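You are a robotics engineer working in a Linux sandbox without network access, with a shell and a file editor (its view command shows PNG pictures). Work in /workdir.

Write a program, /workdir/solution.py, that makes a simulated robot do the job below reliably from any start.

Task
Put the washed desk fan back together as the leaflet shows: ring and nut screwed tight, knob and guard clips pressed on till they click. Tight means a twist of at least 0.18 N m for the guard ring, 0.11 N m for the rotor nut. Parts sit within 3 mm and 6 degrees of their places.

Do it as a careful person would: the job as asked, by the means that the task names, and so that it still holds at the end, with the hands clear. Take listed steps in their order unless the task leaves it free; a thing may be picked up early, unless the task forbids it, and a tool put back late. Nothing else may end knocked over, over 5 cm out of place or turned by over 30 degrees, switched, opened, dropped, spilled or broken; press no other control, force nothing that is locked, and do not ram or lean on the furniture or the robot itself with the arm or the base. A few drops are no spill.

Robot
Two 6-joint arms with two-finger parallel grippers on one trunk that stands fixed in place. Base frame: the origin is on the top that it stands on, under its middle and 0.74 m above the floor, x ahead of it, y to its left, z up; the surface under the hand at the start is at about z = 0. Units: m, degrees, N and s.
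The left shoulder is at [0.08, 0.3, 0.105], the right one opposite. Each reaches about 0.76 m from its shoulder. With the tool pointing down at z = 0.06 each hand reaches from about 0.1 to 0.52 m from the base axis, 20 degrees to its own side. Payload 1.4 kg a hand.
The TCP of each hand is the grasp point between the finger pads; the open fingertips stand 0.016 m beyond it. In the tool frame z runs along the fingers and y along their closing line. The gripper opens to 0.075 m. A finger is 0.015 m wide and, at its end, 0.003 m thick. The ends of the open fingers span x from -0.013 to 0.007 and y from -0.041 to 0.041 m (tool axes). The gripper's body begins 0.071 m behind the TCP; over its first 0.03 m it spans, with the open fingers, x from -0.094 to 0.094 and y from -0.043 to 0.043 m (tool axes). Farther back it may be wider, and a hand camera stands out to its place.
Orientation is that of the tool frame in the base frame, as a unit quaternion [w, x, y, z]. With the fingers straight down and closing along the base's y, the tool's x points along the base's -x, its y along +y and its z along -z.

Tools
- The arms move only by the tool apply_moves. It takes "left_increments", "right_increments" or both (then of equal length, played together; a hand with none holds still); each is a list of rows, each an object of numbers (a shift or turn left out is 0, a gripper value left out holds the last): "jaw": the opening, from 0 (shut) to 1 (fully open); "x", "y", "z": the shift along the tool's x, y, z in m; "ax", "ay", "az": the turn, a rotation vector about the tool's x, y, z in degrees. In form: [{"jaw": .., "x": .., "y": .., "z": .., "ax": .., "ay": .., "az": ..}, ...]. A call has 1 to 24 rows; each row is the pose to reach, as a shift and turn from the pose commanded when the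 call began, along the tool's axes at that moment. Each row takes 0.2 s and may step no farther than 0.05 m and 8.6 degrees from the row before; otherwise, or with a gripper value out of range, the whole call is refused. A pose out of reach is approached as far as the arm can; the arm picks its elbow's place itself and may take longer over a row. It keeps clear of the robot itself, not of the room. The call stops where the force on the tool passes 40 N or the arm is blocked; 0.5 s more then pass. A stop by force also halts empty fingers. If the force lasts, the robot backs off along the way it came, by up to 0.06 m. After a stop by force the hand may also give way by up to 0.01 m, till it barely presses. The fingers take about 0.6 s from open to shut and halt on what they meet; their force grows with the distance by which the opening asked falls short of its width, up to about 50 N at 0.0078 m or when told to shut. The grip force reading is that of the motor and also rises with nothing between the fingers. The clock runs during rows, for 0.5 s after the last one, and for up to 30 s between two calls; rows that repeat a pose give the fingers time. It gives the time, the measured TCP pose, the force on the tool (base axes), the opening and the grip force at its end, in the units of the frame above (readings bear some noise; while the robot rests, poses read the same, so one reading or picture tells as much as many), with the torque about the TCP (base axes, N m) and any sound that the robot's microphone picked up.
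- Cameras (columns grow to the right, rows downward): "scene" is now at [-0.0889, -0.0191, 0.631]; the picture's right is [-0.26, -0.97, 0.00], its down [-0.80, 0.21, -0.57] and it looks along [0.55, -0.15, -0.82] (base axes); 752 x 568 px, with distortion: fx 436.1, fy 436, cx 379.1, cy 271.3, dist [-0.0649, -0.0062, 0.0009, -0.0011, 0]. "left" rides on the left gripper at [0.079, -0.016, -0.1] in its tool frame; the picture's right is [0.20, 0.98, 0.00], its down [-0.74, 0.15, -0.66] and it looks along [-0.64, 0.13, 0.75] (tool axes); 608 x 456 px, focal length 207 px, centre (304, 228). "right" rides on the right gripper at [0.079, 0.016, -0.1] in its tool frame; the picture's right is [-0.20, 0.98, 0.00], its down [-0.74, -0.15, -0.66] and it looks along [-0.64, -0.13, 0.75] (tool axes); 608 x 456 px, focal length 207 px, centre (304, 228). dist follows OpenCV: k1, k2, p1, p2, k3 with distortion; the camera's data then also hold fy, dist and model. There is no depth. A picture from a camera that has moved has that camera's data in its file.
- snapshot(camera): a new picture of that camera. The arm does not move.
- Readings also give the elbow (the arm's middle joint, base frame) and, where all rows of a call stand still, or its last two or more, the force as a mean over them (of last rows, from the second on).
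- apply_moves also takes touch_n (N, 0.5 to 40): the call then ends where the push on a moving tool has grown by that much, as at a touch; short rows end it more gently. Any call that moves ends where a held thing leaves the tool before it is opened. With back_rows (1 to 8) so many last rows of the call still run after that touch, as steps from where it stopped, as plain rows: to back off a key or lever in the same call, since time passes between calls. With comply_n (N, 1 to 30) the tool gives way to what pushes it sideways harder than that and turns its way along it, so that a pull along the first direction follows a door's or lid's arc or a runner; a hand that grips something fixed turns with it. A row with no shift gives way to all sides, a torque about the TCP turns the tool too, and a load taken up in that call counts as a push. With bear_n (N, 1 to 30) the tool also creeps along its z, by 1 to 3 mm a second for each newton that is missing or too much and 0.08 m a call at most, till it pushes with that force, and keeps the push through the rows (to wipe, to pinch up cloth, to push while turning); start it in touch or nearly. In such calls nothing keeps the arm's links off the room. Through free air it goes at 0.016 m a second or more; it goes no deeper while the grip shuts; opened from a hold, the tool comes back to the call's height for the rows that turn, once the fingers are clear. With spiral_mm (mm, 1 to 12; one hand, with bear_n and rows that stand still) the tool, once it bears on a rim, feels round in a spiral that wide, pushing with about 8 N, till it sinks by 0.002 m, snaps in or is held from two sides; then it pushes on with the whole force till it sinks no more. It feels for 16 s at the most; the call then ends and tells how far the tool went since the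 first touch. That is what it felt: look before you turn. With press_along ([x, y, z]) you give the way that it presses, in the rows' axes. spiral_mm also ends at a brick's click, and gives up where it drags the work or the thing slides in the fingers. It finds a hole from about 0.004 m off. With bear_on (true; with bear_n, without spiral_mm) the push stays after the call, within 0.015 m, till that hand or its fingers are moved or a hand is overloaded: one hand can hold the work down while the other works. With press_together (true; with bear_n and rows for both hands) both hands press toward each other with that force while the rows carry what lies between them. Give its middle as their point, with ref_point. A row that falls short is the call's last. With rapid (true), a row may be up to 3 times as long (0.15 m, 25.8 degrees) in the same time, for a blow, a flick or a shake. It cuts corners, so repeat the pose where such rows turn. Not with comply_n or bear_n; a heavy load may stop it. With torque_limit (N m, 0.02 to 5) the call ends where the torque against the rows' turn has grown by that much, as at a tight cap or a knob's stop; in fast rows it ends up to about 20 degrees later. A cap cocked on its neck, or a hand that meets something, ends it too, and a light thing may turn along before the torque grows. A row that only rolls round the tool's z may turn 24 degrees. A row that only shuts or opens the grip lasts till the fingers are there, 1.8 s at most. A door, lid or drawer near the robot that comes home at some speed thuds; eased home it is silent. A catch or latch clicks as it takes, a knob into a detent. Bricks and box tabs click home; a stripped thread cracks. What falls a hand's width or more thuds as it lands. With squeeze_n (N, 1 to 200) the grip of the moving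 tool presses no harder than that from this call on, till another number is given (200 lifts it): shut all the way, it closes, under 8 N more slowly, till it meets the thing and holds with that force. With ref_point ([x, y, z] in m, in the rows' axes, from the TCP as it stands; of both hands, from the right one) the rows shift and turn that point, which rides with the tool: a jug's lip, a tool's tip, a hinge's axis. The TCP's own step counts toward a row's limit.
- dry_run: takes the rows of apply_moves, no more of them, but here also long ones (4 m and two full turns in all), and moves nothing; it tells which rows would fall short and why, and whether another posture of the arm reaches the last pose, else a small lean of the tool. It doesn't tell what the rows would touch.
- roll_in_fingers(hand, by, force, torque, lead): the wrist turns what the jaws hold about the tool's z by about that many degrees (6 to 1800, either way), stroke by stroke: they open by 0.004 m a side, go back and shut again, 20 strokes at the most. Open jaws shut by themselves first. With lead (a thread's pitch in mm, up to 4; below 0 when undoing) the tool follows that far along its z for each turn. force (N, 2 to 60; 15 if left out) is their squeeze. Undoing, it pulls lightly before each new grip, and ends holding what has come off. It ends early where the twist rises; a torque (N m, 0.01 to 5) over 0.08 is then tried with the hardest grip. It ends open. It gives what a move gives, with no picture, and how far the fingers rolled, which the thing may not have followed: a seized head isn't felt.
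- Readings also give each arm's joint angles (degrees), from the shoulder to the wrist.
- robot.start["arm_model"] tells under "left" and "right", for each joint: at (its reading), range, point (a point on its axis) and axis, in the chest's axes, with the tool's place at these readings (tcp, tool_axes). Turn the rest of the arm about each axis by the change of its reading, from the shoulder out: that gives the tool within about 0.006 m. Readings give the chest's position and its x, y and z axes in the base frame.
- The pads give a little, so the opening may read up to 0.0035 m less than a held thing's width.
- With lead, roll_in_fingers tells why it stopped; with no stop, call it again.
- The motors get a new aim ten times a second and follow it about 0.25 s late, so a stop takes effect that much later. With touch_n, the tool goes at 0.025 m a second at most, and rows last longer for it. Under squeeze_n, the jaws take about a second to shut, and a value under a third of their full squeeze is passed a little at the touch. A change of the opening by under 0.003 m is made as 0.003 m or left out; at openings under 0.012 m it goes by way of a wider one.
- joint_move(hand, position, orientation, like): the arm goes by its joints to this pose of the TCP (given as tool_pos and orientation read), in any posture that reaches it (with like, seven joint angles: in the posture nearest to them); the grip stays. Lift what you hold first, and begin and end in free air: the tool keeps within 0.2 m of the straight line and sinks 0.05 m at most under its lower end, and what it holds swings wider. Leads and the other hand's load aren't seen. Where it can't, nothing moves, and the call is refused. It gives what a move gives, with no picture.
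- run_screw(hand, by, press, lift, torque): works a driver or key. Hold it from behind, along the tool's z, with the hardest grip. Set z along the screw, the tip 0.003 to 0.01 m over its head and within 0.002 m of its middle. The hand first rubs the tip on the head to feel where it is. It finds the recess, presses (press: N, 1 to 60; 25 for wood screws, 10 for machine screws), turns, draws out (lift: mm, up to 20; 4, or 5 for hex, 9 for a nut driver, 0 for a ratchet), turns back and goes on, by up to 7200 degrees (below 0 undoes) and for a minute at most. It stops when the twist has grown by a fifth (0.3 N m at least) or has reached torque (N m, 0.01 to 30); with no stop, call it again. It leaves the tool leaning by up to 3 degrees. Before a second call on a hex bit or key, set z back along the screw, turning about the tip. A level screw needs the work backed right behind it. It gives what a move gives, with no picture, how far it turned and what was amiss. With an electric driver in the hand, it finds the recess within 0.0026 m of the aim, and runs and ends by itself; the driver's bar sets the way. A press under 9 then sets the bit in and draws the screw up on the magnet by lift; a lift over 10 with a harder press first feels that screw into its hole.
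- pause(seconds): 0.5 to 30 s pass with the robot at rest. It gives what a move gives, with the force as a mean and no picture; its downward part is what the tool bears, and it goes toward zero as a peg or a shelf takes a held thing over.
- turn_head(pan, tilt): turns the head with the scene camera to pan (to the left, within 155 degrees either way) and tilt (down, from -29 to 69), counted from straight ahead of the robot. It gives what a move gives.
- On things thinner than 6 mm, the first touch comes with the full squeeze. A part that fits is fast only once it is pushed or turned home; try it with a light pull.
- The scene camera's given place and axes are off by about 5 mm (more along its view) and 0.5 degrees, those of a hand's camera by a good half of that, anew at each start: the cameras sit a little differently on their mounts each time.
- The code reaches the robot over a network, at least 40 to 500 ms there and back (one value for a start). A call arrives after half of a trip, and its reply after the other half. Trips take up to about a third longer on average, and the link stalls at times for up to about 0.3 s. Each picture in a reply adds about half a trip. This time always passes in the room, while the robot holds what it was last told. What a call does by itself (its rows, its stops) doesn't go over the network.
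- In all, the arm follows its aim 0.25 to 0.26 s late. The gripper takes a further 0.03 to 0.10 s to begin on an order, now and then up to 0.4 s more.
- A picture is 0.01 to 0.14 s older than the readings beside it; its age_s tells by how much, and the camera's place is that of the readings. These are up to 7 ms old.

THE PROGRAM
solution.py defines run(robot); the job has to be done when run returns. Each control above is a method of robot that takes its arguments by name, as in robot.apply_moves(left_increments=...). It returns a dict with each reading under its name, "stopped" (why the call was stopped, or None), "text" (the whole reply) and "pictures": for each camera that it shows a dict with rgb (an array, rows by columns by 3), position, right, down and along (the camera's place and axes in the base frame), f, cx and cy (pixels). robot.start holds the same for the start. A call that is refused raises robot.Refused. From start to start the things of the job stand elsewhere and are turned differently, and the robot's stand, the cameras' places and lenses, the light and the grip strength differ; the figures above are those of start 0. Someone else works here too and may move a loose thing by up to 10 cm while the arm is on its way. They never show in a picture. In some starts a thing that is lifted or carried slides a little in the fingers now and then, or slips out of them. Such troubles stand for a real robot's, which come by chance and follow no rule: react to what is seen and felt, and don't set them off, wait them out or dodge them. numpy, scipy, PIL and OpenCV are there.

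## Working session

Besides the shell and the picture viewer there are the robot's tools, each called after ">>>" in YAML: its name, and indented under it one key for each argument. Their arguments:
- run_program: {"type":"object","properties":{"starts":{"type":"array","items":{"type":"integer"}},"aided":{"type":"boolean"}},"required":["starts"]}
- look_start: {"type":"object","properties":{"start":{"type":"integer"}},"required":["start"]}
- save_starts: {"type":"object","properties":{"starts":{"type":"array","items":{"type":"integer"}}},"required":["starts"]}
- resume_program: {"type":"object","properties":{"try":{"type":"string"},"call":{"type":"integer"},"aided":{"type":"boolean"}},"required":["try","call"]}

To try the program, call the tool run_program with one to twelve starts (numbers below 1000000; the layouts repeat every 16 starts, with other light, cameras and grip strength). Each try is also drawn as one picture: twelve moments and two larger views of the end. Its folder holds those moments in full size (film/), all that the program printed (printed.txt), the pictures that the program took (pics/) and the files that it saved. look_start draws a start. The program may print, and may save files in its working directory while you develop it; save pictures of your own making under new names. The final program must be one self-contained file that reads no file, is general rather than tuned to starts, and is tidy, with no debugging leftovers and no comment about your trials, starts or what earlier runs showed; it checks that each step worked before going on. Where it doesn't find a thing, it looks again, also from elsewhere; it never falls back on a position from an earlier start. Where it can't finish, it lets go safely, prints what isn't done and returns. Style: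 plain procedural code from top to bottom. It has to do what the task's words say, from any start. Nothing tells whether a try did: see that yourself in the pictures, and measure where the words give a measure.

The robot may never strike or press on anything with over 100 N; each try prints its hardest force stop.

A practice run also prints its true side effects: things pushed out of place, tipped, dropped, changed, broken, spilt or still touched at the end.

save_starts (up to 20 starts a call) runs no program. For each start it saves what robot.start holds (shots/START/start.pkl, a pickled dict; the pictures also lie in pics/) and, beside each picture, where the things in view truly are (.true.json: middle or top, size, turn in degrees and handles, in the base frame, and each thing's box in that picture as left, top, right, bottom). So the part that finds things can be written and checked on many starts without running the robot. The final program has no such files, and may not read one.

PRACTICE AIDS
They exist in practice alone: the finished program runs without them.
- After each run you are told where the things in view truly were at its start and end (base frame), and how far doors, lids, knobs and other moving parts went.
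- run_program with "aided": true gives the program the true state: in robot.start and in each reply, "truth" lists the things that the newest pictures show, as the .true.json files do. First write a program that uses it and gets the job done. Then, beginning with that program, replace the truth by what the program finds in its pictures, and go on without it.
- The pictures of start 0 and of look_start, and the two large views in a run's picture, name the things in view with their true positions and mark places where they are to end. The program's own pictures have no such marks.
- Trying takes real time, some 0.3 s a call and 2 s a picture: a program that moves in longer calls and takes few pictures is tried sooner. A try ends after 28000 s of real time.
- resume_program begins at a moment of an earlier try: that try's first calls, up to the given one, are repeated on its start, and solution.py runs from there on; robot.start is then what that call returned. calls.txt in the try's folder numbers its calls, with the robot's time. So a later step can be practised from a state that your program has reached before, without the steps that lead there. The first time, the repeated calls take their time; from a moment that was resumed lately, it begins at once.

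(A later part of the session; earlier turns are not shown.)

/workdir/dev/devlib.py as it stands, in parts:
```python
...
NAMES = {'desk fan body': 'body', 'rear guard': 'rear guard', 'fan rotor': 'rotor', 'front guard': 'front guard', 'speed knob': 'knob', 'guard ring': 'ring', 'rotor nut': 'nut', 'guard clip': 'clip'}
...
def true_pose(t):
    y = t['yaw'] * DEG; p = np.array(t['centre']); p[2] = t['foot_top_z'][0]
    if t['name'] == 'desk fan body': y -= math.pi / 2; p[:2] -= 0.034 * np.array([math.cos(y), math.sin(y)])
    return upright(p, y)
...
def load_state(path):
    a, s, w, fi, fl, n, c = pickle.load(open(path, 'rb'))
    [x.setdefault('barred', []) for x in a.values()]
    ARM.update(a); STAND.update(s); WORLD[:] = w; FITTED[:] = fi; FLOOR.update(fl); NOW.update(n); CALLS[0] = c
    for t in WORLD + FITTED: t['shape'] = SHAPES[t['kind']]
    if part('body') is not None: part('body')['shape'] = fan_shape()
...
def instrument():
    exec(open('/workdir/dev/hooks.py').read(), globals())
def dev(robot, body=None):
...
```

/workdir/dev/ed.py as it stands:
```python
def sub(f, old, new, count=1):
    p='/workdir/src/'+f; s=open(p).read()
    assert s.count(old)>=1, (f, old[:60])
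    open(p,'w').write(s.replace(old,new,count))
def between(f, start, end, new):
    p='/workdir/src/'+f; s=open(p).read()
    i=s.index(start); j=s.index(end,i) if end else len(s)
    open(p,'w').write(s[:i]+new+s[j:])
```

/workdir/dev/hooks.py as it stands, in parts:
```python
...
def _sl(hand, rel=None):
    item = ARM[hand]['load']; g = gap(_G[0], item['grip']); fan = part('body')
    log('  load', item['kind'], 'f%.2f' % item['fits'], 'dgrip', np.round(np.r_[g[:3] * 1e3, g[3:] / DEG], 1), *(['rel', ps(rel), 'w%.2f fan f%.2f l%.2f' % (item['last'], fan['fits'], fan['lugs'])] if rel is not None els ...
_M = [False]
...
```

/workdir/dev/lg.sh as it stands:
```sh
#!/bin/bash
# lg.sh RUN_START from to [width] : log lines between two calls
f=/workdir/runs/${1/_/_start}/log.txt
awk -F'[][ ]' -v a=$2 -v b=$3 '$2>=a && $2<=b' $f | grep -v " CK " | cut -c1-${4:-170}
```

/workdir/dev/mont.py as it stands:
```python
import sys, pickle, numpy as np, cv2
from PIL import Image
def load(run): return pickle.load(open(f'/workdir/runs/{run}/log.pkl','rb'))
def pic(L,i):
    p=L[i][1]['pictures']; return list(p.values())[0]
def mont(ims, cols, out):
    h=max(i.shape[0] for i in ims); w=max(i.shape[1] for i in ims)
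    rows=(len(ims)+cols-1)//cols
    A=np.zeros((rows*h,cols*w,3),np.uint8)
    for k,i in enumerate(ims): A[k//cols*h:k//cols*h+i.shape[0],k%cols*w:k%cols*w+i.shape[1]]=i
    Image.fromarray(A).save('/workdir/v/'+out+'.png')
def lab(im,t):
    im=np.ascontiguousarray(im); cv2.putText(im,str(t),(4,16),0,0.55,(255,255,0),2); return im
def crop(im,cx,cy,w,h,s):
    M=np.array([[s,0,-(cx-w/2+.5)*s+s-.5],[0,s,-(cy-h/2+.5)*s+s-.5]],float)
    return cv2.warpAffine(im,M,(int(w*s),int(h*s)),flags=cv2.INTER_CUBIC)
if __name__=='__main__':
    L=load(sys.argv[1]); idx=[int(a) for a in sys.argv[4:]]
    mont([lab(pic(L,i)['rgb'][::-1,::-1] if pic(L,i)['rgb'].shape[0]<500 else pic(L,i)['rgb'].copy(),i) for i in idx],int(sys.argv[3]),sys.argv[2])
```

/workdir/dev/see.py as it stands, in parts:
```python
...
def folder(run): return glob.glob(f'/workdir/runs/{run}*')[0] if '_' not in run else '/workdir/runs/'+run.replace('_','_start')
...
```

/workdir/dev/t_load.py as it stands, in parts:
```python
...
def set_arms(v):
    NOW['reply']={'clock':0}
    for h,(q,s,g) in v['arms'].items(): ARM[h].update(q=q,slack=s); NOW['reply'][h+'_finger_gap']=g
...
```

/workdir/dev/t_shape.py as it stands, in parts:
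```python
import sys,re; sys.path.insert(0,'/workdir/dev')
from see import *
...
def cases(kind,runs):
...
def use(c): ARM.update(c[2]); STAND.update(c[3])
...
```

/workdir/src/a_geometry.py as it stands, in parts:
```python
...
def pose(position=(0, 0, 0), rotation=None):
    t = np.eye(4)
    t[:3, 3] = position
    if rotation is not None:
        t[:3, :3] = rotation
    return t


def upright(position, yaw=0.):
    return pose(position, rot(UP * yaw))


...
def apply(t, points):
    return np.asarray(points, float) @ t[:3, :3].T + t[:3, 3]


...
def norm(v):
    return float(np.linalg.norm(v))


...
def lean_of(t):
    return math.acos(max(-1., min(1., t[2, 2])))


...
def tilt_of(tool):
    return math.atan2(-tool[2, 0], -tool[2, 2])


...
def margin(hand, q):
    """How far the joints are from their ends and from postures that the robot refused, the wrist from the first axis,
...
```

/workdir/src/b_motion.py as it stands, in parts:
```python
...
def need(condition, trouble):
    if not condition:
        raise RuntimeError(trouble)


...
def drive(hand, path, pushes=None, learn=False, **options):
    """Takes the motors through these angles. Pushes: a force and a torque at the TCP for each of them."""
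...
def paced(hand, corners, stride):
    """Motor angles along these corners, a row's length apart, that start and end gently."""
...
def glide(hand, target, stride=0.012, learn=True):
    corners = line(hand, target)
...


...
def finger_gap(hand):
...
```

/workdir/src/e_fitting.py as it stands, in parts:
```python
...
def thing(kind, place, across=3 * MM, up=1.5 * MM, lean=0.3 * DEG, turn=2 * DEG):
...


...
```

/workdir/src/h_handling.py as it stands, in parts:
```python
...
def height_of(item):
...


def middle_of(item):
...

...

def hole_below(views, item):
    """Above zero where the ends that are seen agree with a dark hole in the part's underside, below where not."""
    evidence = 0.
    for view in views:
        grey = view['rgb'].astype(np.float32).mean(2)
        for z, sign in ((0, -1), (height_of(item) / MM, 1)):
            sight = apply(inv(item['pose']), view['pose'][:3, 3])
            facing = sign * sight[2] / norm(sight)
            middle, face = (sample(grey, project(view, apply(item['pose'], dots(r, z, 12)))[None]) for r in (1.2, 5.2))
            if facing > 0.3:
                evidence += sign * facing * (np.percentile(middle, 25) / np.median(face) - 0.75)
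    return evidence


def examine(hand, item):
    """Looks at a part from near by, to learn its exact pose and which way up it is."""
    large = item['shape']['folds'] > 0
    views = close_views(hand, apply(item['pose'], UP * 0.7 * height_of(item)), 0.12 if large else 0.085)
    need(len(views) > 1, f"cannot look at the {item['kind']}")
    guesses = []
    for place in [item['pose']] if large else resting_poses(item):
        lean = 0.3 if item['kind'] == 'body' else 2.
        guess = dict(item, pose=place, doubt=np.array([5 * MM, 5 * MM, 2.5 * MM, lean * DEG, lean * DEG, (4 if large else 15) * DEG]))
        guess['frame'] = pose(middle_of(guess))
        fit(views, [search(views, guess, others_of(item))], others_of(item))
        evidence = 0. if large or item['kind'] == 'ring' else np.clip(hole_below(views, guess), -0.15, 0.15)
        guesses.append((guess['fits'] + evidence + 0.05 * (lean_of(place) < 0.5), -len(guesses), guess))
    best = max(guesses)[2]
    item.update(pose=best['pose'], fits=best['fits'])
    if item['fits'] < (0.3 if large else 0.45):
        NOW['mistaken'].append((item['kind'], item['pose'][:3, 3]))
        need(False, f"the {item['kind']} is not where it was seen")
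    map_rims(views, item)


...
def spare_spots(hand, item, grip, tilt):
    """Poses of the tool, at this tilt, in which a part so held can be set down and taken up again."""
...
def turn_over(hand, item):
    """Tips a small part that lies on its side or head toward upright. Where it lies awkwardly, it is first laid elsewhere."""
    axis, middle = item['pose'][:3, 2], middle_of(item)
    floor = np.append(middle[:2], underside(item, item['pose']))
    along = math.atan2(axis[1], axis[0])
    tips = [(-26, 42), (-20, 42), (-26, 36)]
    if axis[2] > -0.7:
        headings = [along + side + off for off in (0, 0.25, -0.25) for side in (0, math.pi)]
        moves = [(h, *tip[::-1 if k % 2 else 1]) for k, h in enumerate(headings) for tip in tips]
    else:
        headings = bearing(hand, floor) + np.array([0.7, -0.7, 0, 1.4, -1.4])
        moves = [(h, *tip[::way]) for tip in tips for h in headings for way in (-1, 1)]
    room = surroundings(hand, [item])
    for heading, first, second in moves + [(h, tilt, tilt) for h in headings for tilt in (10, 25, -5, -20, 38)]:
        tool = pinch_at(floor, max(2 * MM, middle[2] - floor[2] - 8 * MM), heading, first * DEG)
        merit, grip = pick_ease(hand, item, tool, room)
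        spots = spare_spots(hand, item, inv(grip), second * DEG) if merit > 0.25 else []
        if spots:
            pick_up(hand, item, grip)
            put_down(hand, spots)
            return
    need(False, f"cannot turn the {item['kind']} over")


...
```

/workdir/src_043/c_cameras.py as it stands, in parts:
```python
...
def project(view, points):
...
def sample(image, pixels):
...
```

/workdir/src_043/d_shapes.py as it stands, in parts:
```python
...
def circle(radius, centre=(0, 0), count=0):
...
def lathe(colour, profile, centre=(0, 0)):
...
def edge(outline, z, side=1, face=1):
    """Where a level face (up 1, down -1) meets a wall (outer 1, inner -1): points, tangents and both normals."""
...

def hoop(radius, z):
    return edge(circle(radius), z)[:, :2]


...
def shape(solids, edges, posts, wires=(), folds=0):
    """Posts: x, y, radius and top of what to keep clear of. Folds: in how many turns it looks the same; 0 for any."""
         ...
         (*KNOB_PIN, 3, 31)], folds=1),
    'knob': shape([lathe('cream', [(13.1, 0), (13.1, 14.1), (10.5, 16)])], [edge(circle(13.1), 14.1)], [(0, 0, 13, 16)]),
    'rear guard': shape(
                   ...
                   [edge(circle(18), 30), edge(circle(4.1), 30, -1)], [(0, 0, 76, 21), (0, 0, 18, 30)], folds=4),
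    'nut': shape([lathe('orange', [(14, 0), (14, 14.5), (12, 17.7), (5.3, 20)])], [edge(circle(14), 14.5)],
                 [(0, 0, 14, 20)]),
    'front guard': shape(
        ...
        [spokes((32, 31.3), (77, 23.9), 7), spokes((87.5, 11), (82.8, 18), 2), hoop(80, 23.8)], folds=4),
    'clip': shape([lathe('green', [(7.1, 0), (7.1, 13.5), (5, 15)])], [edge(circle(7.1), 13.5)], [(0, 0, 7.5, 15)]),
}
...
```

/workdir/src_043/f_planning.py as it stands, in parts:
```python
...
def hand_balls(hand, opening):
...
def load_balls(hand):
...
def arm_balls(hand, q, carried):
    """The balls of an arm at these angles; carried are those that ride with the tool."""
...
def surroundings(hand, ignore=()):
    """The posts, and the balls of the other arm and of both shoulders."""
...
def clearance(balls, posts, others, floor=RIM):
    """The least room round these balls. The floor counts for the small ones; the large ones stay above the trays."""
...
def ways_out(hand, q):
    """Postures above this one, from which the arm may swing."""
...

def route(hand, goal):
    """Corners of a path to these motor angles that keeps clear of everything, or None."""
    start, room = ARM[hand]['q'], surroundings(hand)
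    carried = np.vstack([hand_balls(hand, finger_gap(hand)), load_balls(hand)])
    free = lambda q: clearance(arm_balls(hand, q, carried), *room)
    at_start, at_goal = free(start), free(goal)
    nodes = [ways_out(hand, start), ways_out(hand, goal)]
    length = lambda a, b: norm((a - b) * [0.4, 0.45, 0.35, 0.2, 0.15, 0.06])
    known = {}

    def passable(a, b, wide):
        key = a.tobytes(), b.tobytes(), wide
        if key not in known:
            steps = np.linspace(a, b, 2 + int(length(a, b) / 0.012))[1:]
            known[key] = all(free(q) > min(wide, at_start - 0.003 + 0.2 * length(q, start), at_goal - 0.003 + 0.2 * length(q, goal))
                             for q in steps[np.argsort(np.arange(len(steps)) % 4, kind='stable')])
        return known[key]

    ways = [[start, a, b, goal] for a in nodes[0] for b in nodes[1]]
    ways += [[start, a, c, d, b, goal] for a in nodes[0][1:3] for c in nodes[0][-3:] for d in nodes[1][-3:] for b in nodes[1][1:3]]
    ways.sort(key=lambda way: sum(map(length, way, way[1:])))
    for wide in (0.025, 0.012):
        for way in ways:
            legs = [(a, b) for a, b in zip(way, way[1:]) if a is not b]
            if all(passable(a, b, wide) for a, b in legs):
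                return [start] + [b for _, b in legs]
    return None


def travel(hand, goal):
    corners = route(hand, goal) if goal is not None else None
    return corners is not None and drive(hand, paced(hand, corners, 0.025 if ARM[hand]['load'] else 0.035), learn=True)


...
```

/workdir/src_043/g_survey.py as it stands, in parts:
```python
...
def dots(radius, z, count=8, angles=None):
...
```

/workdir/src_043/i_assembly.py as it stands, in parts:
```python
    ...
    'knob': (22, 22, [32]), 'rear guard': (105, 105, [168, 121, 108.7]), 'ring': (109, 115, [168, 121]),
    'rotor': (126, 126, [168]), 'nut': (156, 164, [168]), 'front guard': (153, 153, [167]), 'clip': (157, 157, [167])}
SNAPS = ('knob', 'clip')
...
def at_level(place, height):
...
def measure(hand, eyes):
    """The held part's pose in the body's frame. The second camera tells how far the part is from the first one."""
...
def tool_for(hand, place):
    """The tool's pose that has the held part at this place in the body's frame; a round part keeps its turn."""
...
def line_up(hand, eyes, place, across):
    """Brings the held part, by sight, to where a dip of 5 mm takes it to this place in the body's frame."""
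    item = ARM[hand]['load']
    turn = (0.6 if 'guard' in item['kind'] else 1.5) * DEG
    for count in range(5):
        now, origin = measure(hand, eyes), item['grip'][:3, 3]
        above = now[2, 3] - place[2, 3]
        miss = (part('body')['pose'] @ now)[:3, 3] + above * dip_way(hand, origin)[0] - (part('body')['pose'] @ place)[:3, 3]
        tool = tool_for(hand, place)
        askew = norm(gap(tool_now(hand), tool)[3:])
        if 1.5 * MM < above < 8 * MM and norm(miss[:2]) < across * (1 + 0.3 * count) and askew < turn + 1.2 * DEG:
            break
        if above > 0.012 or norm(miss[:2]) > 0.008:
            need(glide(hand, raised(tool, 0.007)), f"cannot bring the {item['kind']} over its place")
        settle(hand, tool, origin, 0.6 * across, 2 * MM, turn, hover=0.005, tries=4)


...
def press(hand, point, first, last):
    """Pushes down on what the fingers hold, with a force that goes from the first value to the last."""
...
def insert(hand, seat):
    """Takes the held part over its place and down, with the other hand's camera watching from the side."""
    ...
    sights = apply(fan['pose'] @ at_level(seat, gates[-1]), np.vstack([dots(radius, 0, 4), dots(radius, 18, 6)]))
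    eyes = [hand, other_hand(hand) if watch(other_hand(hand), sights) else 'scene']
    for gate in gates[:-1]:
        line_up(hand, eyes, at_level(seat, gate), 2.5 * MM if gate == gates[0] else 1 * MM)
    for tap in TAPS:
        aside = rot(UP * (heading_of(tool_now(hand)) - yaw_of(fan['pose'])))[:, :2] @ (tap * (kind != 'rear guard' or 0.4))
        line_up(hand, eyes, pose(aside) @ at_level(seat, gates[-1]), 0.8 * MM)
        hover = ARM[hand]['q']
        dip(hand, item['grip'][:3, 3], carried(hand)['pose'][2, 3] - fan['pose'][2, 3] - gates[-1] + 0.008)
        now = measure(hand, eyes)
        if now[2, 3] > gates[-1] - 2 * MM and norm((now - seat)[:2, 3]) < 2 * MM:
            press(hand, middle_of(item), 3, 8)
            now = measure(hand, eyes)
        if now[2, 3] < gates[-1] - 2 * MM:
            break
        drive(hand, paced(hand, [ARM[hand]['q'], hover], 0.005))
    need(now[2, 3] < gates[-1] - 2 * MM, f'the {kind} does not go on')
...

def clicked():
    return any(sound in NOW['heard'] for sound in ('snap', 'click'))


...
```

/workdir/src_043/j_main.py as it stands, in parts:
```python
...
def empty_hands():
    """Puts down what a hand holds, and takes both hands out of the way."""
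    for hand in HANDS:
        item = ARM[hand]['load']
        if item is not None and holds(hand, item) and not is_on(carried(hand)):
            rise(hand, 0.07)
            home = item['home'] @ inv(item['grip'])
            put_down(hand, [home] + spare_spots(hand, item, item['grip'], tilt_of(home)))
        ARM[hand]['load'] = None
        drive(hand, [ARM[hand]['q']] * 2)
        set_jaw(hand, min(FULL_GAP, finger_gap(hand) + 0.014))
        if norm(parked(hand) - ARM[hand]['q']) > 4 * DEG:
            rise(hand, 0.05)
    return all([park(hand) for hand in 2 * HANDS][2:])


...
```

View /workdir/v/a.png

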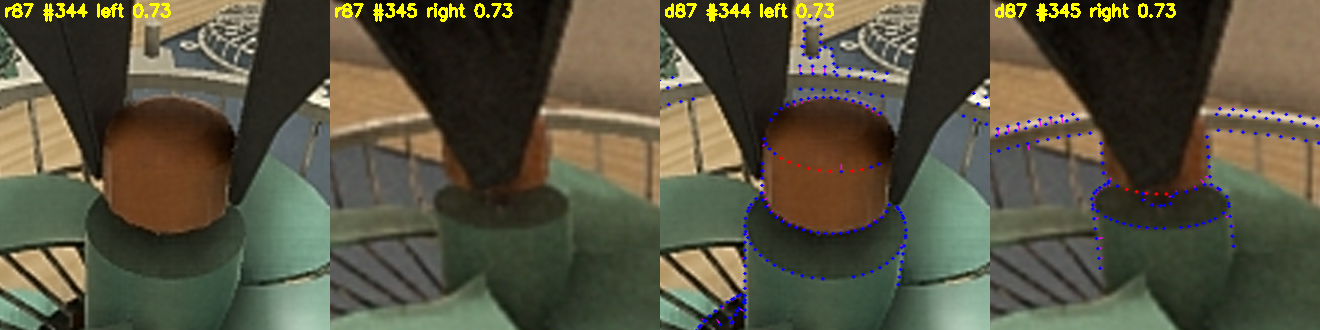

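```bash
cd /workdir && cat > /tmp/e.py <<'E'
import sys; sys.path.insert(0,'/workdir/dev')
from ed import *
sub('d_shapes.py',"""shape([lathe('orange', [(14, 0), (14, 14.5), (12, 17.7), (5.3, 20)])], [edge(circle(14), 14.5)],
                 [(0, 0, 14, 20)]),""","""shape([lathe('orange', [(14, 0), (14, 14), (12.1, 17), (7.7, 19), (3, 20)])], washer(14, 4.2), [(0, 0, 14, 20)]),""")
sub('d_shapes.py',"[edge(circle(13.1), 14.1)], [(0, 0, 13, 16)]),","[edge(circle(13.1), 14.1), *washer(13.1, 3.2)],\n                  [(0, 0, 13, 16)]),")
sub('d_shapes.py',"[edge(circle(7.1), 13.5)], [(0, 0, 7.5, 15)]),","[edge(circle(7.1), 13.5), *washer(7.1, 3.2)],\n                  [(0, 0, 7.5, 15)]),")
sub('d_shapes.py',"def hoop(radius, z):",'''def washer(outer, inner):
    """The edges of a round underside with a hole in it."""
    return [edge(circle(outer), 0, 1, -1), edge(circle(inner), 0, -1, -1)]


def hoop(radius, z):''')
between('h_handling.py','def hole_below','def examine','''def hole_below(views, item):
    """Above zero where the ends that are seen agree with a dark hole in the part's underside, below where not."""
    evidence, radius = 0., item['shape']['posts'][0, 2] / MM
    for view in views:
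        grey = view['rgb'].astype(np.float32).mean(2)
        for z, sign in ((0, -1), (height_of(item) / MM, 1)):
            sight = apply(inv(item['pose']), view['pose'][:3, 3])
            facing = sign * sight[2] / norm(sight)
            middle, near, face = (sample(grey, project(view, apply(item['pose'], dots(r * radius, z, 12)))[None])
                                  for r in (0.12, 0.3, 0.7))
            if facing > 0.3:
                evidence += sign * facing * (np.percentile([middle, near], 15) / np.median(face) - 0.7)
    return evidence


''')
sub('h_handling.py',"""        guesses.append((guess['fits'] + evidence + 0.05 * (lean_of(place) < 0.5), -len(guesses), guess))
""","""        afloat = max(0., abs(middle_of(guess)[2] - apply(place, UP * height_of(item) / 2)[2]) / MM - 3)
        guesses.append((guess['fits'] + evidence - 0.04 * afloat + 0.05 * (lean_of(place) < 0.5), -len(guesses), guess))
""")
sub('h_handling.py',"tips = [(-26, 42), (-20, 42), (-26, 36)]","tips = [(-31, 44), (-28, 44), (-26, 42), (-20, 42), (-26, 36)][2 * (axis[2] > -0.7):]")
sub('h_handling.py',"if merit > 0.25 else []","if merit > 0.15 else []")
sub('i_assembly.py',"'nut': (156, 164, [168])","'nut': (156, 164, [167.3])")
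between('i_assembly.py',"        dip(hand, item['grip'][:3, 3], carried","def clicked",'''        above = carried(hand)['pose'][2, 3] - fan['pose'][2, 3] - gates[-1]
        dip(hand, item['grip'][:3, 3], above + (0.005 if kind in SNAPS else 0.008))
        now = measure(hand, eyes)
        if (now[2, 3] > gates[-1] - 2 * MM or kind == 'nut') and norm((now - seat)[:2, 3]) < 2 * MM:
            press(hand, middle_of(item), 3, 8)
            now = measure(hand, eyes)
        if now[2, 3] < gates[-1] - 2 * MM:
            break
        drive(hand, paced(hand, [ARM[hand]['q'], hover], 0.005))
    need(now[2, 3] < gates[-1] - 2 * MM, f'the {kind} does not go on')
    if now[2, 3] > rest + 2.5 * MM and kind not in SNAPS:
        glide(hand, tool_for(hand, at_level(seat, rest - 0.002)), 0.006, learn=False)
    return eyes


''')
between('f_planning.py','def route(','def travel','''def route(hand, goal):
    """Corners of a path to these motor angles that keeps clear of everything, or None."""
    start, room = ARM[hand]['q'], surroundings(hand)
    carried = np.vstack([hand_balls(hand, finger_gap(hand)), load_balls(hand)])
    free = lambda q: clearance(arm_balls(hand, q, carried), *room)
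    at_start, at_goal, least = free(start), free(goal), min(margin(hand, start), margin(hand, goal), 2 * DEG) - 2 * DEG
    length = lambda a, b: norm((a - b) * [0.4, 0.45, 0.35, 0.2, 0.15, 0.06])
    known = {}

    def passable(a, b, wide):
        key = a.tobytes(), b.tobytes(), wide
        if key not in known:
            steps = np.linspace(a, b, 2 + int(length(a, b) / 0.012))[1:]
            known[key] = all(free(q) > min(wide, at_start - 0.003 + 0.2 * length(q, start), at_goal - 0.003 + 0.2 * length(q, goal))
                             and margin(hand, q) > least for q in steps[np.argsort(np.arange(len(steps)) % 4, kind='stable')])
        return known[key]

    first, last = ways_out(hand, start), ways_out(hand, goal)
    ways = [[start, a, b, goal] for a in first for b in last]
    ways += [[start, a, c, d, b, goal] for a in first[1:3] for c in first[-3:] for d in last[-3:] for b in last[1:3]]
    for wide, count in ((0.025, 0), (0.012, 0), (0.012, 30), (0.005, 30)):
        draws = np.random.default_rng(0).normal((start + goal) / 2, 0.3 + np.abs(start - goal) / 2, (8 * count, 6))
        detours = [[start, a, c, b, goal] for c in [c for c in draws if margin(hand, c) > 0.1 and free(c) > 0.03][:count]
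                   for a in first[:3] for b in last[:3]]
        for way in sorted(ways + detours, key=lambda way: sum(map(length, way, way[1:]))):
            legs = [(a, b) for a, b in zip(way, way[1:]) if a is not b]
            if all(passable(a, b, wide) for a, b in legs):
                return [start] + [b for _, b in legs]
    return None


''')
sub('j_main.py',"spare_spots(hand, item, item['grip'], tilt_of(home)))","spare_spots(hand, item, item['grip'], np.clip(tilt_of(home), -0.4, 0.65)))")
sub('j_main.py',"for count in range(5):","for count in range(7):")
E
python /tmp/e.py; python - <<'E'
p='/workdir/dev/hooks.py'; s=open(p).read()
s=s.replace("""% (item['last'], fan['fits'], fan['lugs'])] if rel""","""% (item['last'], fan['fits'], fan['lugs']), true_rel(item, rel)] if rel""")
s='''def true_rel(item, rel):
    T = TRUTH.get('now', []); B = [t for t in T if t['name'] == 'desk fan body']; P = [t for t in T if NAMES.get(t['name']) == item['kind']]
    if not B or not P: return ''
    p = min(P, key=lambda t: norm(np.array(t['centre']) - middle_of(item))); b = true_pose(B[0])
    e = apply(rel, UP * height_of(item) / 2) - apply(inv(b), p['centre'])
    return 'ERR %.1f %.1f %.1f tilt %s' % (*e * 1e3, p.get('tilt'))
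'''+s
open(p,'w').write(s)
E
cat > dev/t_exam.py <<'E'
import sys,re; sys.path.insert(0,'/workdir/dev')
from t_shape import *
import devlib
devlib.map_rims=lambda *a:None
for run in sys.argv[2:]:
    load_state(sorted(glob.glob(folder(run)+'/ck_*.pkl'))[0]); WORLD[:]=[]; NOW['mistaken']=[]
    for kind in sys.argv[1].split(','):
        for c in cases(kind,[run]):
            use(c); t_load.set_arms(c[4][0]); devlib.close_views=lambda *a:c[4]
            it=thing(kind,upright(apply(c[5],UP*0.007)*[1,1,0])); 
            try: devlib.examine('left',it)
            except RuntimeError as e: print(e)
            a=math.acos(np.clip(it['pose'][:3,2]@c[5][:3,2],-1,1))/DEG
            print(run,c[1],kind,'was lean %.0f now %.0f'%(lean_of(c[5])/DEG,lean_of(it['pose'])/DEG),'z %.1f f%.2f hole %.2f'%(it['pose'][2,3]*1e3,it['fits'],hole_below(c[4],it)),'CHANGED' if a>20 else '',flush=True)
E
(python dev/t_exam.py clip 042_154 036_147 > /tmp/o1 2>&1 &); python dev/t_exam.py nut,knob 042_152 042_153 042_150; sleep 45; cat /tmp/o1
```

```text
042_152 332 nut was lean 3 now 2 z 7.6 f0.97 hole 0.63 
042_152 394 nut was lean 179 now 179 z 19.6 f0.83 hole 1.04 
042_152 419 nut was lean 1 now 179 z 25.2 f0.85 hole 1.29 CHANGED
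042_152 603 nut was lean 179 now 179 z 24.9 f0.87 hole 1.21 
042_152 634 nut was lean 179 now 179 z 25.0 f0.89 hole 1.24 
042_152 665 nut was lean 178 now 179 z 24.8 f0.88 hole 1.23 
042_152 87 knob was lean 1 now 1 z 7.4 f0.93 hole 0.72 
042_153 370 nut was lean 4 now 2 z 6.6 f0.96 hole 0.72 
042_153 91 knob was lean 1 now 1 z 6.2 f0.91 hole 0.71 
042_150 324 nut was lean 3 now 1 z 4.5 f0.99 hole 0.56 
042_150 86 knob was lean 1 now 0 z 4.8 f0.96 hole 0.66 
042_154 513 clip was lean 1 now 1 z 2.6 f0.90 hole 0.66 
042_154 551 clip was lean 1 now 0 z 7.3 f0.93 hole 0.63 
042_154 674 clip was lean 92 now 93 z 10.7 f0.90 hole 0.13 CHANGED
042_154 701 clip was lean 95 now 90 z 9.4 f0.80 hole 0.38 
042_154 733 clip was lean 95 now 95 z 10.7 f0.86 hole 0.24 
042_154 765 clip was lean 92 now 89 z 10.0 f0.86 hole 0.42 
042_154 797 clip was lean 96 now 89 z 10.1 f0.94 hole 0.46 
042_154 829 clip was lean 89 now 89 z 10.1 f0.92 hole 0.32 
036_147 556 clip was lean 91 now 89 z 9.8 f0.89 hole 0.31 
036_147 579 clip was lean 96 now 89 z 9.9 f0.87 hole 0.28 
036_147 602 clip was lean 91 now 89 z 9.7 f0.92 hole 0.32 
036_147 625 clip was lean 90 now 88 z 9.5 f0.90 hole 0.35 
036_147 648 clip was lean 89 now 87 z 9.9 f0.88 hole 0.33 
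```

```bash
cd /workdir && dev/lg.sh 042_154 660 705 150 | grep -v found; python dev/see.py 042_154 6 220 r161 r173
```

```text
[660 1236]   press 12 15 True [1.7, 3.4, 14.6] z 177.8
[661 1238]   press 15 18 True [1.7, 3.4, 17.2] z 177.3
[662 1239]   press 18 21 True [1.7, 2.7, 17.1] z 175.0
[663 1239]   >> apply_moves None heard: snap
[663 1240]   press 21 24 True [2.8, 4.3, 22.4] z 173.3
[664 1242]   press 24 0 True [-2.1, -0.2, 0.7] z 179.8
[667 1246] ===== mount clip
[674 1261]   rim at 18
[674 1261] examine right clip (267.0 -652.8 10.6 | 85.1 -4.6 -94.8) f0.95  d161
[674 1261] turn_over right (267.0 -652.8 10.6 | 85.1 -4.6 -94.8)
[681 1272] take right clip f0.97 gap 13.4 grip err [-0.03 -0.   -0.95] d162
[683 1274]   load clip f0.90 dgrip [ 0.4  0.1  1.1  0.  -0.2  0. ] d163
[683 1274] put_down right 6 (164.0 59.6 7.3 | -66.0 -24.0 114.7)
[689 1293]   dip 4.0 True [-0.8, -1.8, 2.5]
[701 1320] examine left clip (165.3 58.4 10.3 | -59.3 -30.1 121.9) f0.82  d173
[701 1320] turn_over left (165.3 58.4 10.3 | -59.3 -30.1 121.9)
[705 1325]   >> apply_moves None left hand out of reach, approached as far as the arm can: row 3 (row 3: the arm would meet the robot's body; short by
```

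View /workdir/v/a.png

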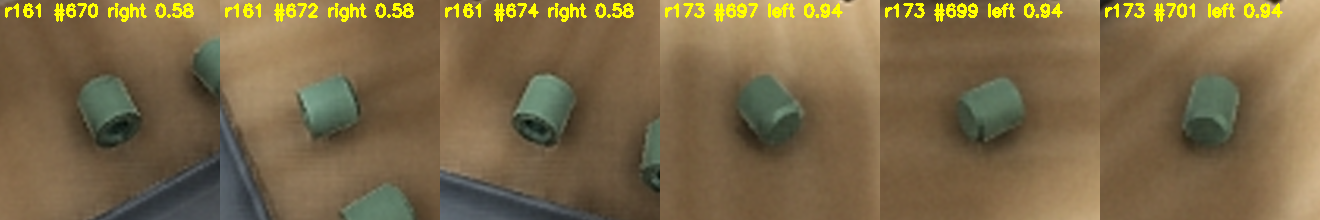

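```bash
cd /workdir && cat > /tmp/q.py <<'E'
import sys,re; sys.path.insert(0,'/workdir/dev')
from t_shape import *
def ev(views,item,radii,pc,th,rf):
    e=[]; radius=item['shape']['posts'][0,2]/MM
    for view in views:
        grey = view['rgb'].astype(np.float32).mean(2)
        for z, sign in ((0, -1), (height_of(item) / MM, 1)):
            sight = apply(inv(item['pose']), view['pose'][:3, 3]); facing = sign * sight[2] / norm(sight)
            if facing>0.3:
                g=[sample(grey, project(view, apply(item['pose'], dots(r * radius, z, 12)))[None]) for r in radii]
                e.append('%s%.2f/%.2f'%('T' if sign>0 else 'H',np.percentile(g,pc)/np.percentile(g,80),facing))
    return e
for run,kind in (('042_154','clip'),('036_147','clip'),('042_152','nut'),('042_152','knob'),('042_150','knob'),('042_150','clip')):
    for c in cases(kind,[run])[:4]:
        use(c); it=thing(kind,c[5]); it['frame']=pose(middle_of(it)); fit(c[4],[it]); print(run,c[1],kind,'%.0f'%(lean_of(c[5])/DEG),ev(c[4],it,(0.1,0.25,0.4,0.55,0.7),10,0,0))
E
python /tmp/q.py; python dev/see.py 042_154 3 440 r161
```

```text
042_154 513 clip 1 ['T0.94/0.81', 'T0.92/0.80', 'T0.94/0.80']
042_154 551 clip 1 ['T0.95/0.79', 'T0.97/0.79', 'T0.95/0.78']
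042_154 674 clip 92 ['H0.52/0.57', 'H0.52/0.56']
042_154 701 clip 95 ['T0.90/0.43', 'T0.87/0.41', 'T0.86/0.59']
036_147 556 clip 91 ['T0.84/0.41', 'T0.94/0.49', 'T0.88/0.58']
036_147 579 clip 96 ['T0.84/0.38', 'T0.93/0.40', 'T0.86/0.51']
036_147 602 clip 91 ['T0.86/0.42', 'T0.86/0.50', 'T0.89/0.59']
036_147 625 clip 90 ['T0.87/0.43', 'T0.92/0.50', 'T0.95/0.60']
042_152 332 nut 3 ['T0.95/0.80', 'T0.89/0.84', 'T0.93/0.83']
042_152 394 nut 179 ['H0.27/0.88', 'H0.23/0.75', 'H0.26/0.75']
042_152 419 nut 1 ['T0.30/0.77', 'T0.45/0.81', 'T0.55/0.80']
042_152 603 nut 179 ['H0.15/0.79', 'H0.16/0.77', 'H0.29/0.89']
042_152 87 knob 1 ['T0.97/0.81', 'T0.97/0.80', 'T0.84/0.91']
042_150 86 knob 1 ['T0.86/0.81', 'T0.91/0.81', 'T0.93/0.80']
042_150 543 clip 1 ['T0.95/0.80', 'T0.96/0.81', 'T0.95/0.81']
042_150 574 clip 0 ['T0.96/0.80', 'T0.93/0.80', 'T0.95/0.80']
042_150 605 clip 1 ['T0.95/0.80', 'T0.97/0.81', 'T0.94/0.81']
042_150 636 clip 1 ['T0.96/0.80', 'T0.98/0.81', 'T0.96/0.81']
```

View /workdir/v/a.png

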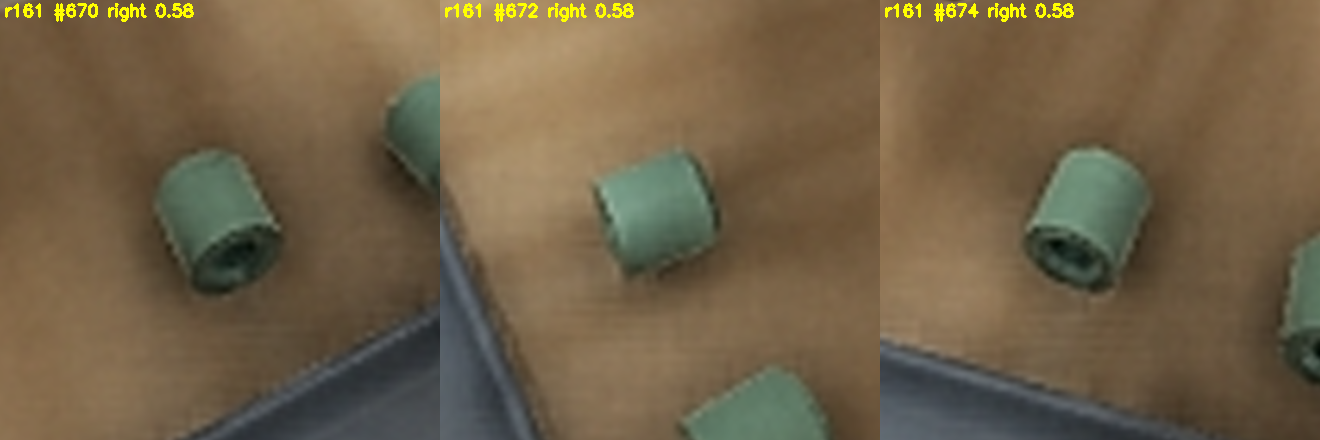

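```bash
cd /workdir && cat > /tmp/e.py <<'E'
import sys; sys.path.insert(0,'/workdir/dev')
from ed import *
between('h_handling.py',"            middle, near, face = (","    return evidence","""            face = np.vstack([dots(share * radius, z, 12) for share in (0.1, 0.25, 0.4, 0.55, 0.7)])
            dark, light = np.percentile(sample(grey, project(view, apply(item['pose'], face))[None]), [10, 80])
            if facing > 0.3:
                evidence += sign * facing * (dark / light - 0.72)
""")
sub('h_handling.py',"np.clip(hole_below(views, guess), -0.15, 0.15)","np.clip(hole_below(views, guess), -0.2, 0.2)")
E
python /tmp/e.py; (python dev/t_exam.py clip 042_154 036_147 > /tmp/o1 2>&1 &); python dev/t_exam.py nut 042_152 ; python dev/t_load.py nut 042_150 042_152 042_153 042_155 042_151 042_154 | cut -c1-150; cat /tmp/o1;  python dev/lint.py | grep -v "unused local"
```

```text
042_152 332 nut was lean 3 now 2 z 7.6 f0.97 hole 0.49 
042_152 394 nut was lean 179 now 179 z 19.6 f0.83 hole 1.09 
042_152 419 nut was lean 1 now 179 z 25.2 f0.85 hole 1.34 CHANGED
042_152 603 nut was lean 179 now 179 z 24.9 f0.87 hole 1.22 
042_152 634 nut was lean 179 now 179 z 25.0 f0.89 hole 1.27 
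042_152 665 nut was lean 178 now 179 z 24.8 f0.88 hole 1.26 
042_150  330 nut   first  0.3  0.1  0.7 | 2nd  1.6 -1.7  2.7 | last  2.2 -2.2  3.5 | sd 0.3 | f 0.87 w 0.74 | end   0.3   0.1 164.0 | 0.5s
042_152  338 nut   first  0.6  0.1  2.3 | 2nd  0.3 -0.1  3.4 | last  0.2  0.6  3.1 | sd 0.1 | f 0.86 w 0.79 | end  -0.6   0.5 166.2 | 0.5s
042_152  425 nut   first  0.8  0.4  1.3 | 2nd -0.9  2.8  4.9 | last -1.0  3.1  6.6 | sd 0.5 | f 0.64 w 0.35 | end   1.0   4.1 169.9 | 0.9s
042_153  380 nut   first  1.4 -0.3  8.2 | 2nd  0.7 -0.3  7.5 | last  0.9 -0.1  6.7 | sd 0.2 | f 0.76 w 0.78 | end   3.7  -4.0 168.1 | 0.4s
042_155  334 nut   first -0.1 -0.3  0.9 | 2nd  0.6 -1.3  2.6 | last  1.0 -1.2  3.1 | sd 0.2 | f 0.85 w 0.62 | end   0.5  -0.4 165.9 | 0.5s
042_151  477 nut   first  0.8  0.3  2.0 | 2nd  0.4  0.5  3.0 | last  0.7  0.7  4.7 | sd 0.1 | f 0.87 w 0.86 | end   3.7  -2.3 167.9 | 0.4s
042_154  320 nut   first -1.0 -0.5 -0.6 | 2nd -0.4  0.3  3.6 | last -0.7  0.6  0.8 | sd 0.1 | f 0.64 w 0.90 | end   0.5   0.1 164.1 | 0.4s
042_154 513 clip was lean 1 now 1 z 2.6 f0.90 hole 0.55 
042_154 551 clip was lean 1 now 0 z 7.3 f0.93 hole 0.55 
042_154 674 clip was lean 92 now 87 z 10.0 f0.82 hole 0.19 
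042_154 701 clip was lean 95 now 90 z 9.4 f0.80 hole 0.31 
042_154 733 clip was lean 95 now 89 z 10.2 f0.85 hole 0.24 
042_154 765 clip was lean 92 now 89 z 10.0 f0.86 hole 0.20 
042_154 797 clip was lean 96 now 89 z 10.1 f0.94 hole 0.29 
042_154 829 clip was lean 89 now 89 z 10.1 f0.92 hole 0.19 
036_147 556 clip was lean 91 now 89 z 9.8 f0.89 hole 0.27 
036_147 579 clip was lean 96 now 89 z 9.9 f0.87 hole 0.25 
036_147 602 clip was lean 91 now 89 z 9.7 f0.92 hole 0.23 
036_147 625 clip was lean 90 now 88 z 9.5 f0.90 hole 0.32 
036_147 648 clip was lean 89 now 87 z 9.9 f0.88 hole 0.28 
unused {'blade'}
twice set()
2260 lines; longest 140
```

```bash
cd /workdir && dev/lg.sh 042_151 464 530 170 | grep -v "found"; echo; dev/lg.sh 042_153 370 410 170;  echo; dev/lg.sh 042_155 325 360 170
```

```text
[464 1007] fan (266.7 150.9 1.8 | 0.3 -0.1 -179.2) f0.65 l0.77 d128
[464 1007] inspect True rotor (0.1 -1.1 124.6 | -0.5 -0.3 -91.3) f0.58 l0.00   d129
[464 1007] ===== mount nut
[471 1028] examine left nut (407.3 384.9 5.2 | 1.2 -2.4 2.5) f0.94  d139
[471 1028] choose left nut merit 0.99 tilt 19 aside -1 -3 pinch [-0.   -0.   10.92]
[477 1041] take left nut f0.97 gap 26.6 grip err [0.26 0.   0.22] d140
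[479 1043]   load nut f0.84 dgrip [-0.   0.   2.3  0.   3.1 -0. ] d141
[481 1055] watch right True dist 255
[481 1055] line_up (0.5 -0.4 168.0 | -0.0 0.0 130.0)
[483 1055]   load nut f0.58 dgrip [-0.3 -0.   0.2  0.1  0.2 -0. ] rel (-0.8 -0.1 182.6 | 0.2 -0.6 130.1) fan f0.63 l0.71 d144
[490 1065]   load nut f0.60 dgrip [-2.1  0.5  3.6  0.5 -0.8  0.1] rel (-1.4 0.7 171.4 | 0.9 0.5 129.5) fan f0.64 l0.80 d146
[494 1070]   load nut f0.56 dgrip [-0.9  0.1  1.4 -0.  -0.5  0. ] rel (1.0 -1.1 172.2 | 1.4 1.3 129.6) fan f0.65 l0.81 d149
[495 1075]   dip 12.2 True [-2.6, 2.6, 0.4]
[497 1075]   load nut f0.52 dgrip [ 0.5  0.1 -0.8 -0.1  0.2  0. ] rel (-0.8 0.3 163.3 | -0.1 -0.7 129.7) fan f0.62 l0.75 d152
[502 1082] fan (265.5 148.9 1.0 | -0.2 0.4 -179.4) f0.78 l0.90 d153
[502 1082] inspect True nut (1.3 0.1 164.2 | -0.0 1.0 130.1) f0.42 l0.00   d154
[502 1082] ===== screw nut
[504 1094] stroke left [110.    18.85  28.  ]
[504 1094] stroke right [ 70.   100.33  40.  ]
[507 1101] fan (265.3 148.7 0.9 | -0.1 0.4 -179.6) f0.77 l0.91 d155
[514 1120]   twists -91:0.03 turned [110]
[519 1135]   twists -91:0.07 turned [220]
[524 1150]   twists -91:0.02 turned [329]
[529 1166]   twists -91:0.09 turned [439]

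[370 713]   rim at 48
[370 713] examine left nut (396.1 183.0 6.1 | -0.7 -4.0 12.1) f0.87  d111
[370 713] choose left nut merit 0.93 tilt 24 aside 1 -1 pinch [ 0.   -0.   11.19]
[380 728] take left nut f0.91 gap 26.6 grip err [-0.41  0.   -0.41] d112
[382 730]   load nut f0.78 dgrip [-2.2  0.5  5.3 -0.2  5.5 -0.4] d114
[384 742] watch right True dist 251
[384 742] line_up (0.3 -0.5 168.0 | -0.0 0.0 149.0)
[386 742]   load nut f0.60 dgrip [-0.4  0.2 -0.3  0.  -1.3 -0. ] rel (1.1 -1.7 185.7 | 1.0 1.0 149.9) fan f0.80 l0.93 d117
[393 750]   load nut f0.60 dgrip [ 0.2  0.1  0.   0.  -0.  -0. ] rel (0.6 -1.5 172.0 | -0.7 0.1 148.8) fan f0.78 l0.91 d120
[394 753]   dip 12.0 True [-1.8, 1.3, 2.0]
[396 753]   load nut f0.67 dgrip [ 0.3 -0.  -0.1  0.   0.1 -0. ] rel (0.5 -0.3 164.6 | -1.7 -0.7 148.8) fan f0.79 l0.90 d121
[401 758] fan (266.7 -1.0 1.0 | -0.0 0.4 -175.2) f0.79 l0.91 d122
[401 758] inspect False nut (0.1 -0.0 163.6 | -0.2 -0.1 149.0) f0.03 l0.00   d123
[401 758] TROUBLE the nut does not sit right

[325 640] examine left nut (437.3 139.2 4.6 | -0.3 -2.7 -5.0) f0.92  d94
[325 640] choose left nut merit 0.89 tilt 27 aside -2 5 pinch [-0.   -0.   11.42]
[334 656] take left nut f0.96 gap 26.7 grip err [-0.37  0.    0.16] d95
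[336 658]   load nut f0.90 dgrip [-0.1  0.3  0.4 -0.   1.6 -0. ] d96
[339 672] watch right True dist 253
[339 672] line_up (-0.5 0.4 168.0 | -0.0 0.0 -20.0)
[341 672]   load nut f0.95 dgrip [ 0.9 -0.1 -1.4  0.1  0.5 -0. ] rel (-0.5 1.3 187.2 | -0.2 -0.3 -20.1) fan f0.82 l0.90 d97
[348 680]   load nut f0.90 dgrip [ 0.3 -0.1 -0.   0.1  0.6 -0. ] rel (-2.2 0.9 173.0 | 0.4 1.0 -19.4) fan f0.79 l0.90 d98
[354 686]   load nut f0.76 dgrip [-0.1 -0.1  0.2  0.1  0.3 -0. ] rel (-0.7 0.4 175.9 | 0.5 0.9 -20.2) fan f0.60 l0.77 d99
[355 690]   dip 15.9 True [-1.9, 4.2, -0.5]
[357 690]   load nut f0.83 dgrip [ 0.2 -0.1 -0.2  0.   0.1 -0. ] rel (0.4 -0.4 165.7 | 1.7 2.3 -20.1) fan f0.79 l0.92 d100
```

```bash
cd /workdir && DRAW=330 python dev/t_load.py nut 042_151 | cut -c1-150; python - <<'E'
import cv2
im=cv2.imread('/workdir/v/a.png'); print(im.shape); cv2.imwrite('/workdir/v/b.png',im[:,660:1320] if im.shape[1]>1000 else im)
E
python dev/see.py 042_151 4 330 r152 r154; python - <<'E'
import cv2,numpy as np
a=cv2.imread('/workdir/v/a.png'); b=cv2.imread('/workdir/v/b.png'); b=cv2.copyMakeBorder(b,0,0,0,a.shape[1]-b.shape[1],0); cv2.imwrite('/workdir/v/a.png',np.vstack([a,b]))
E
```

```text
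042_151  477 nut   first  0.8  0.3  2.0 | 2nd  0.4  0.5  3.0 | last  0.7  0.7  4.7 | sd 0.1 | f 0.87 w 0.86 | end   3.7  -2.3 167.9 | 0.4s
(330, 2640, 3)
```

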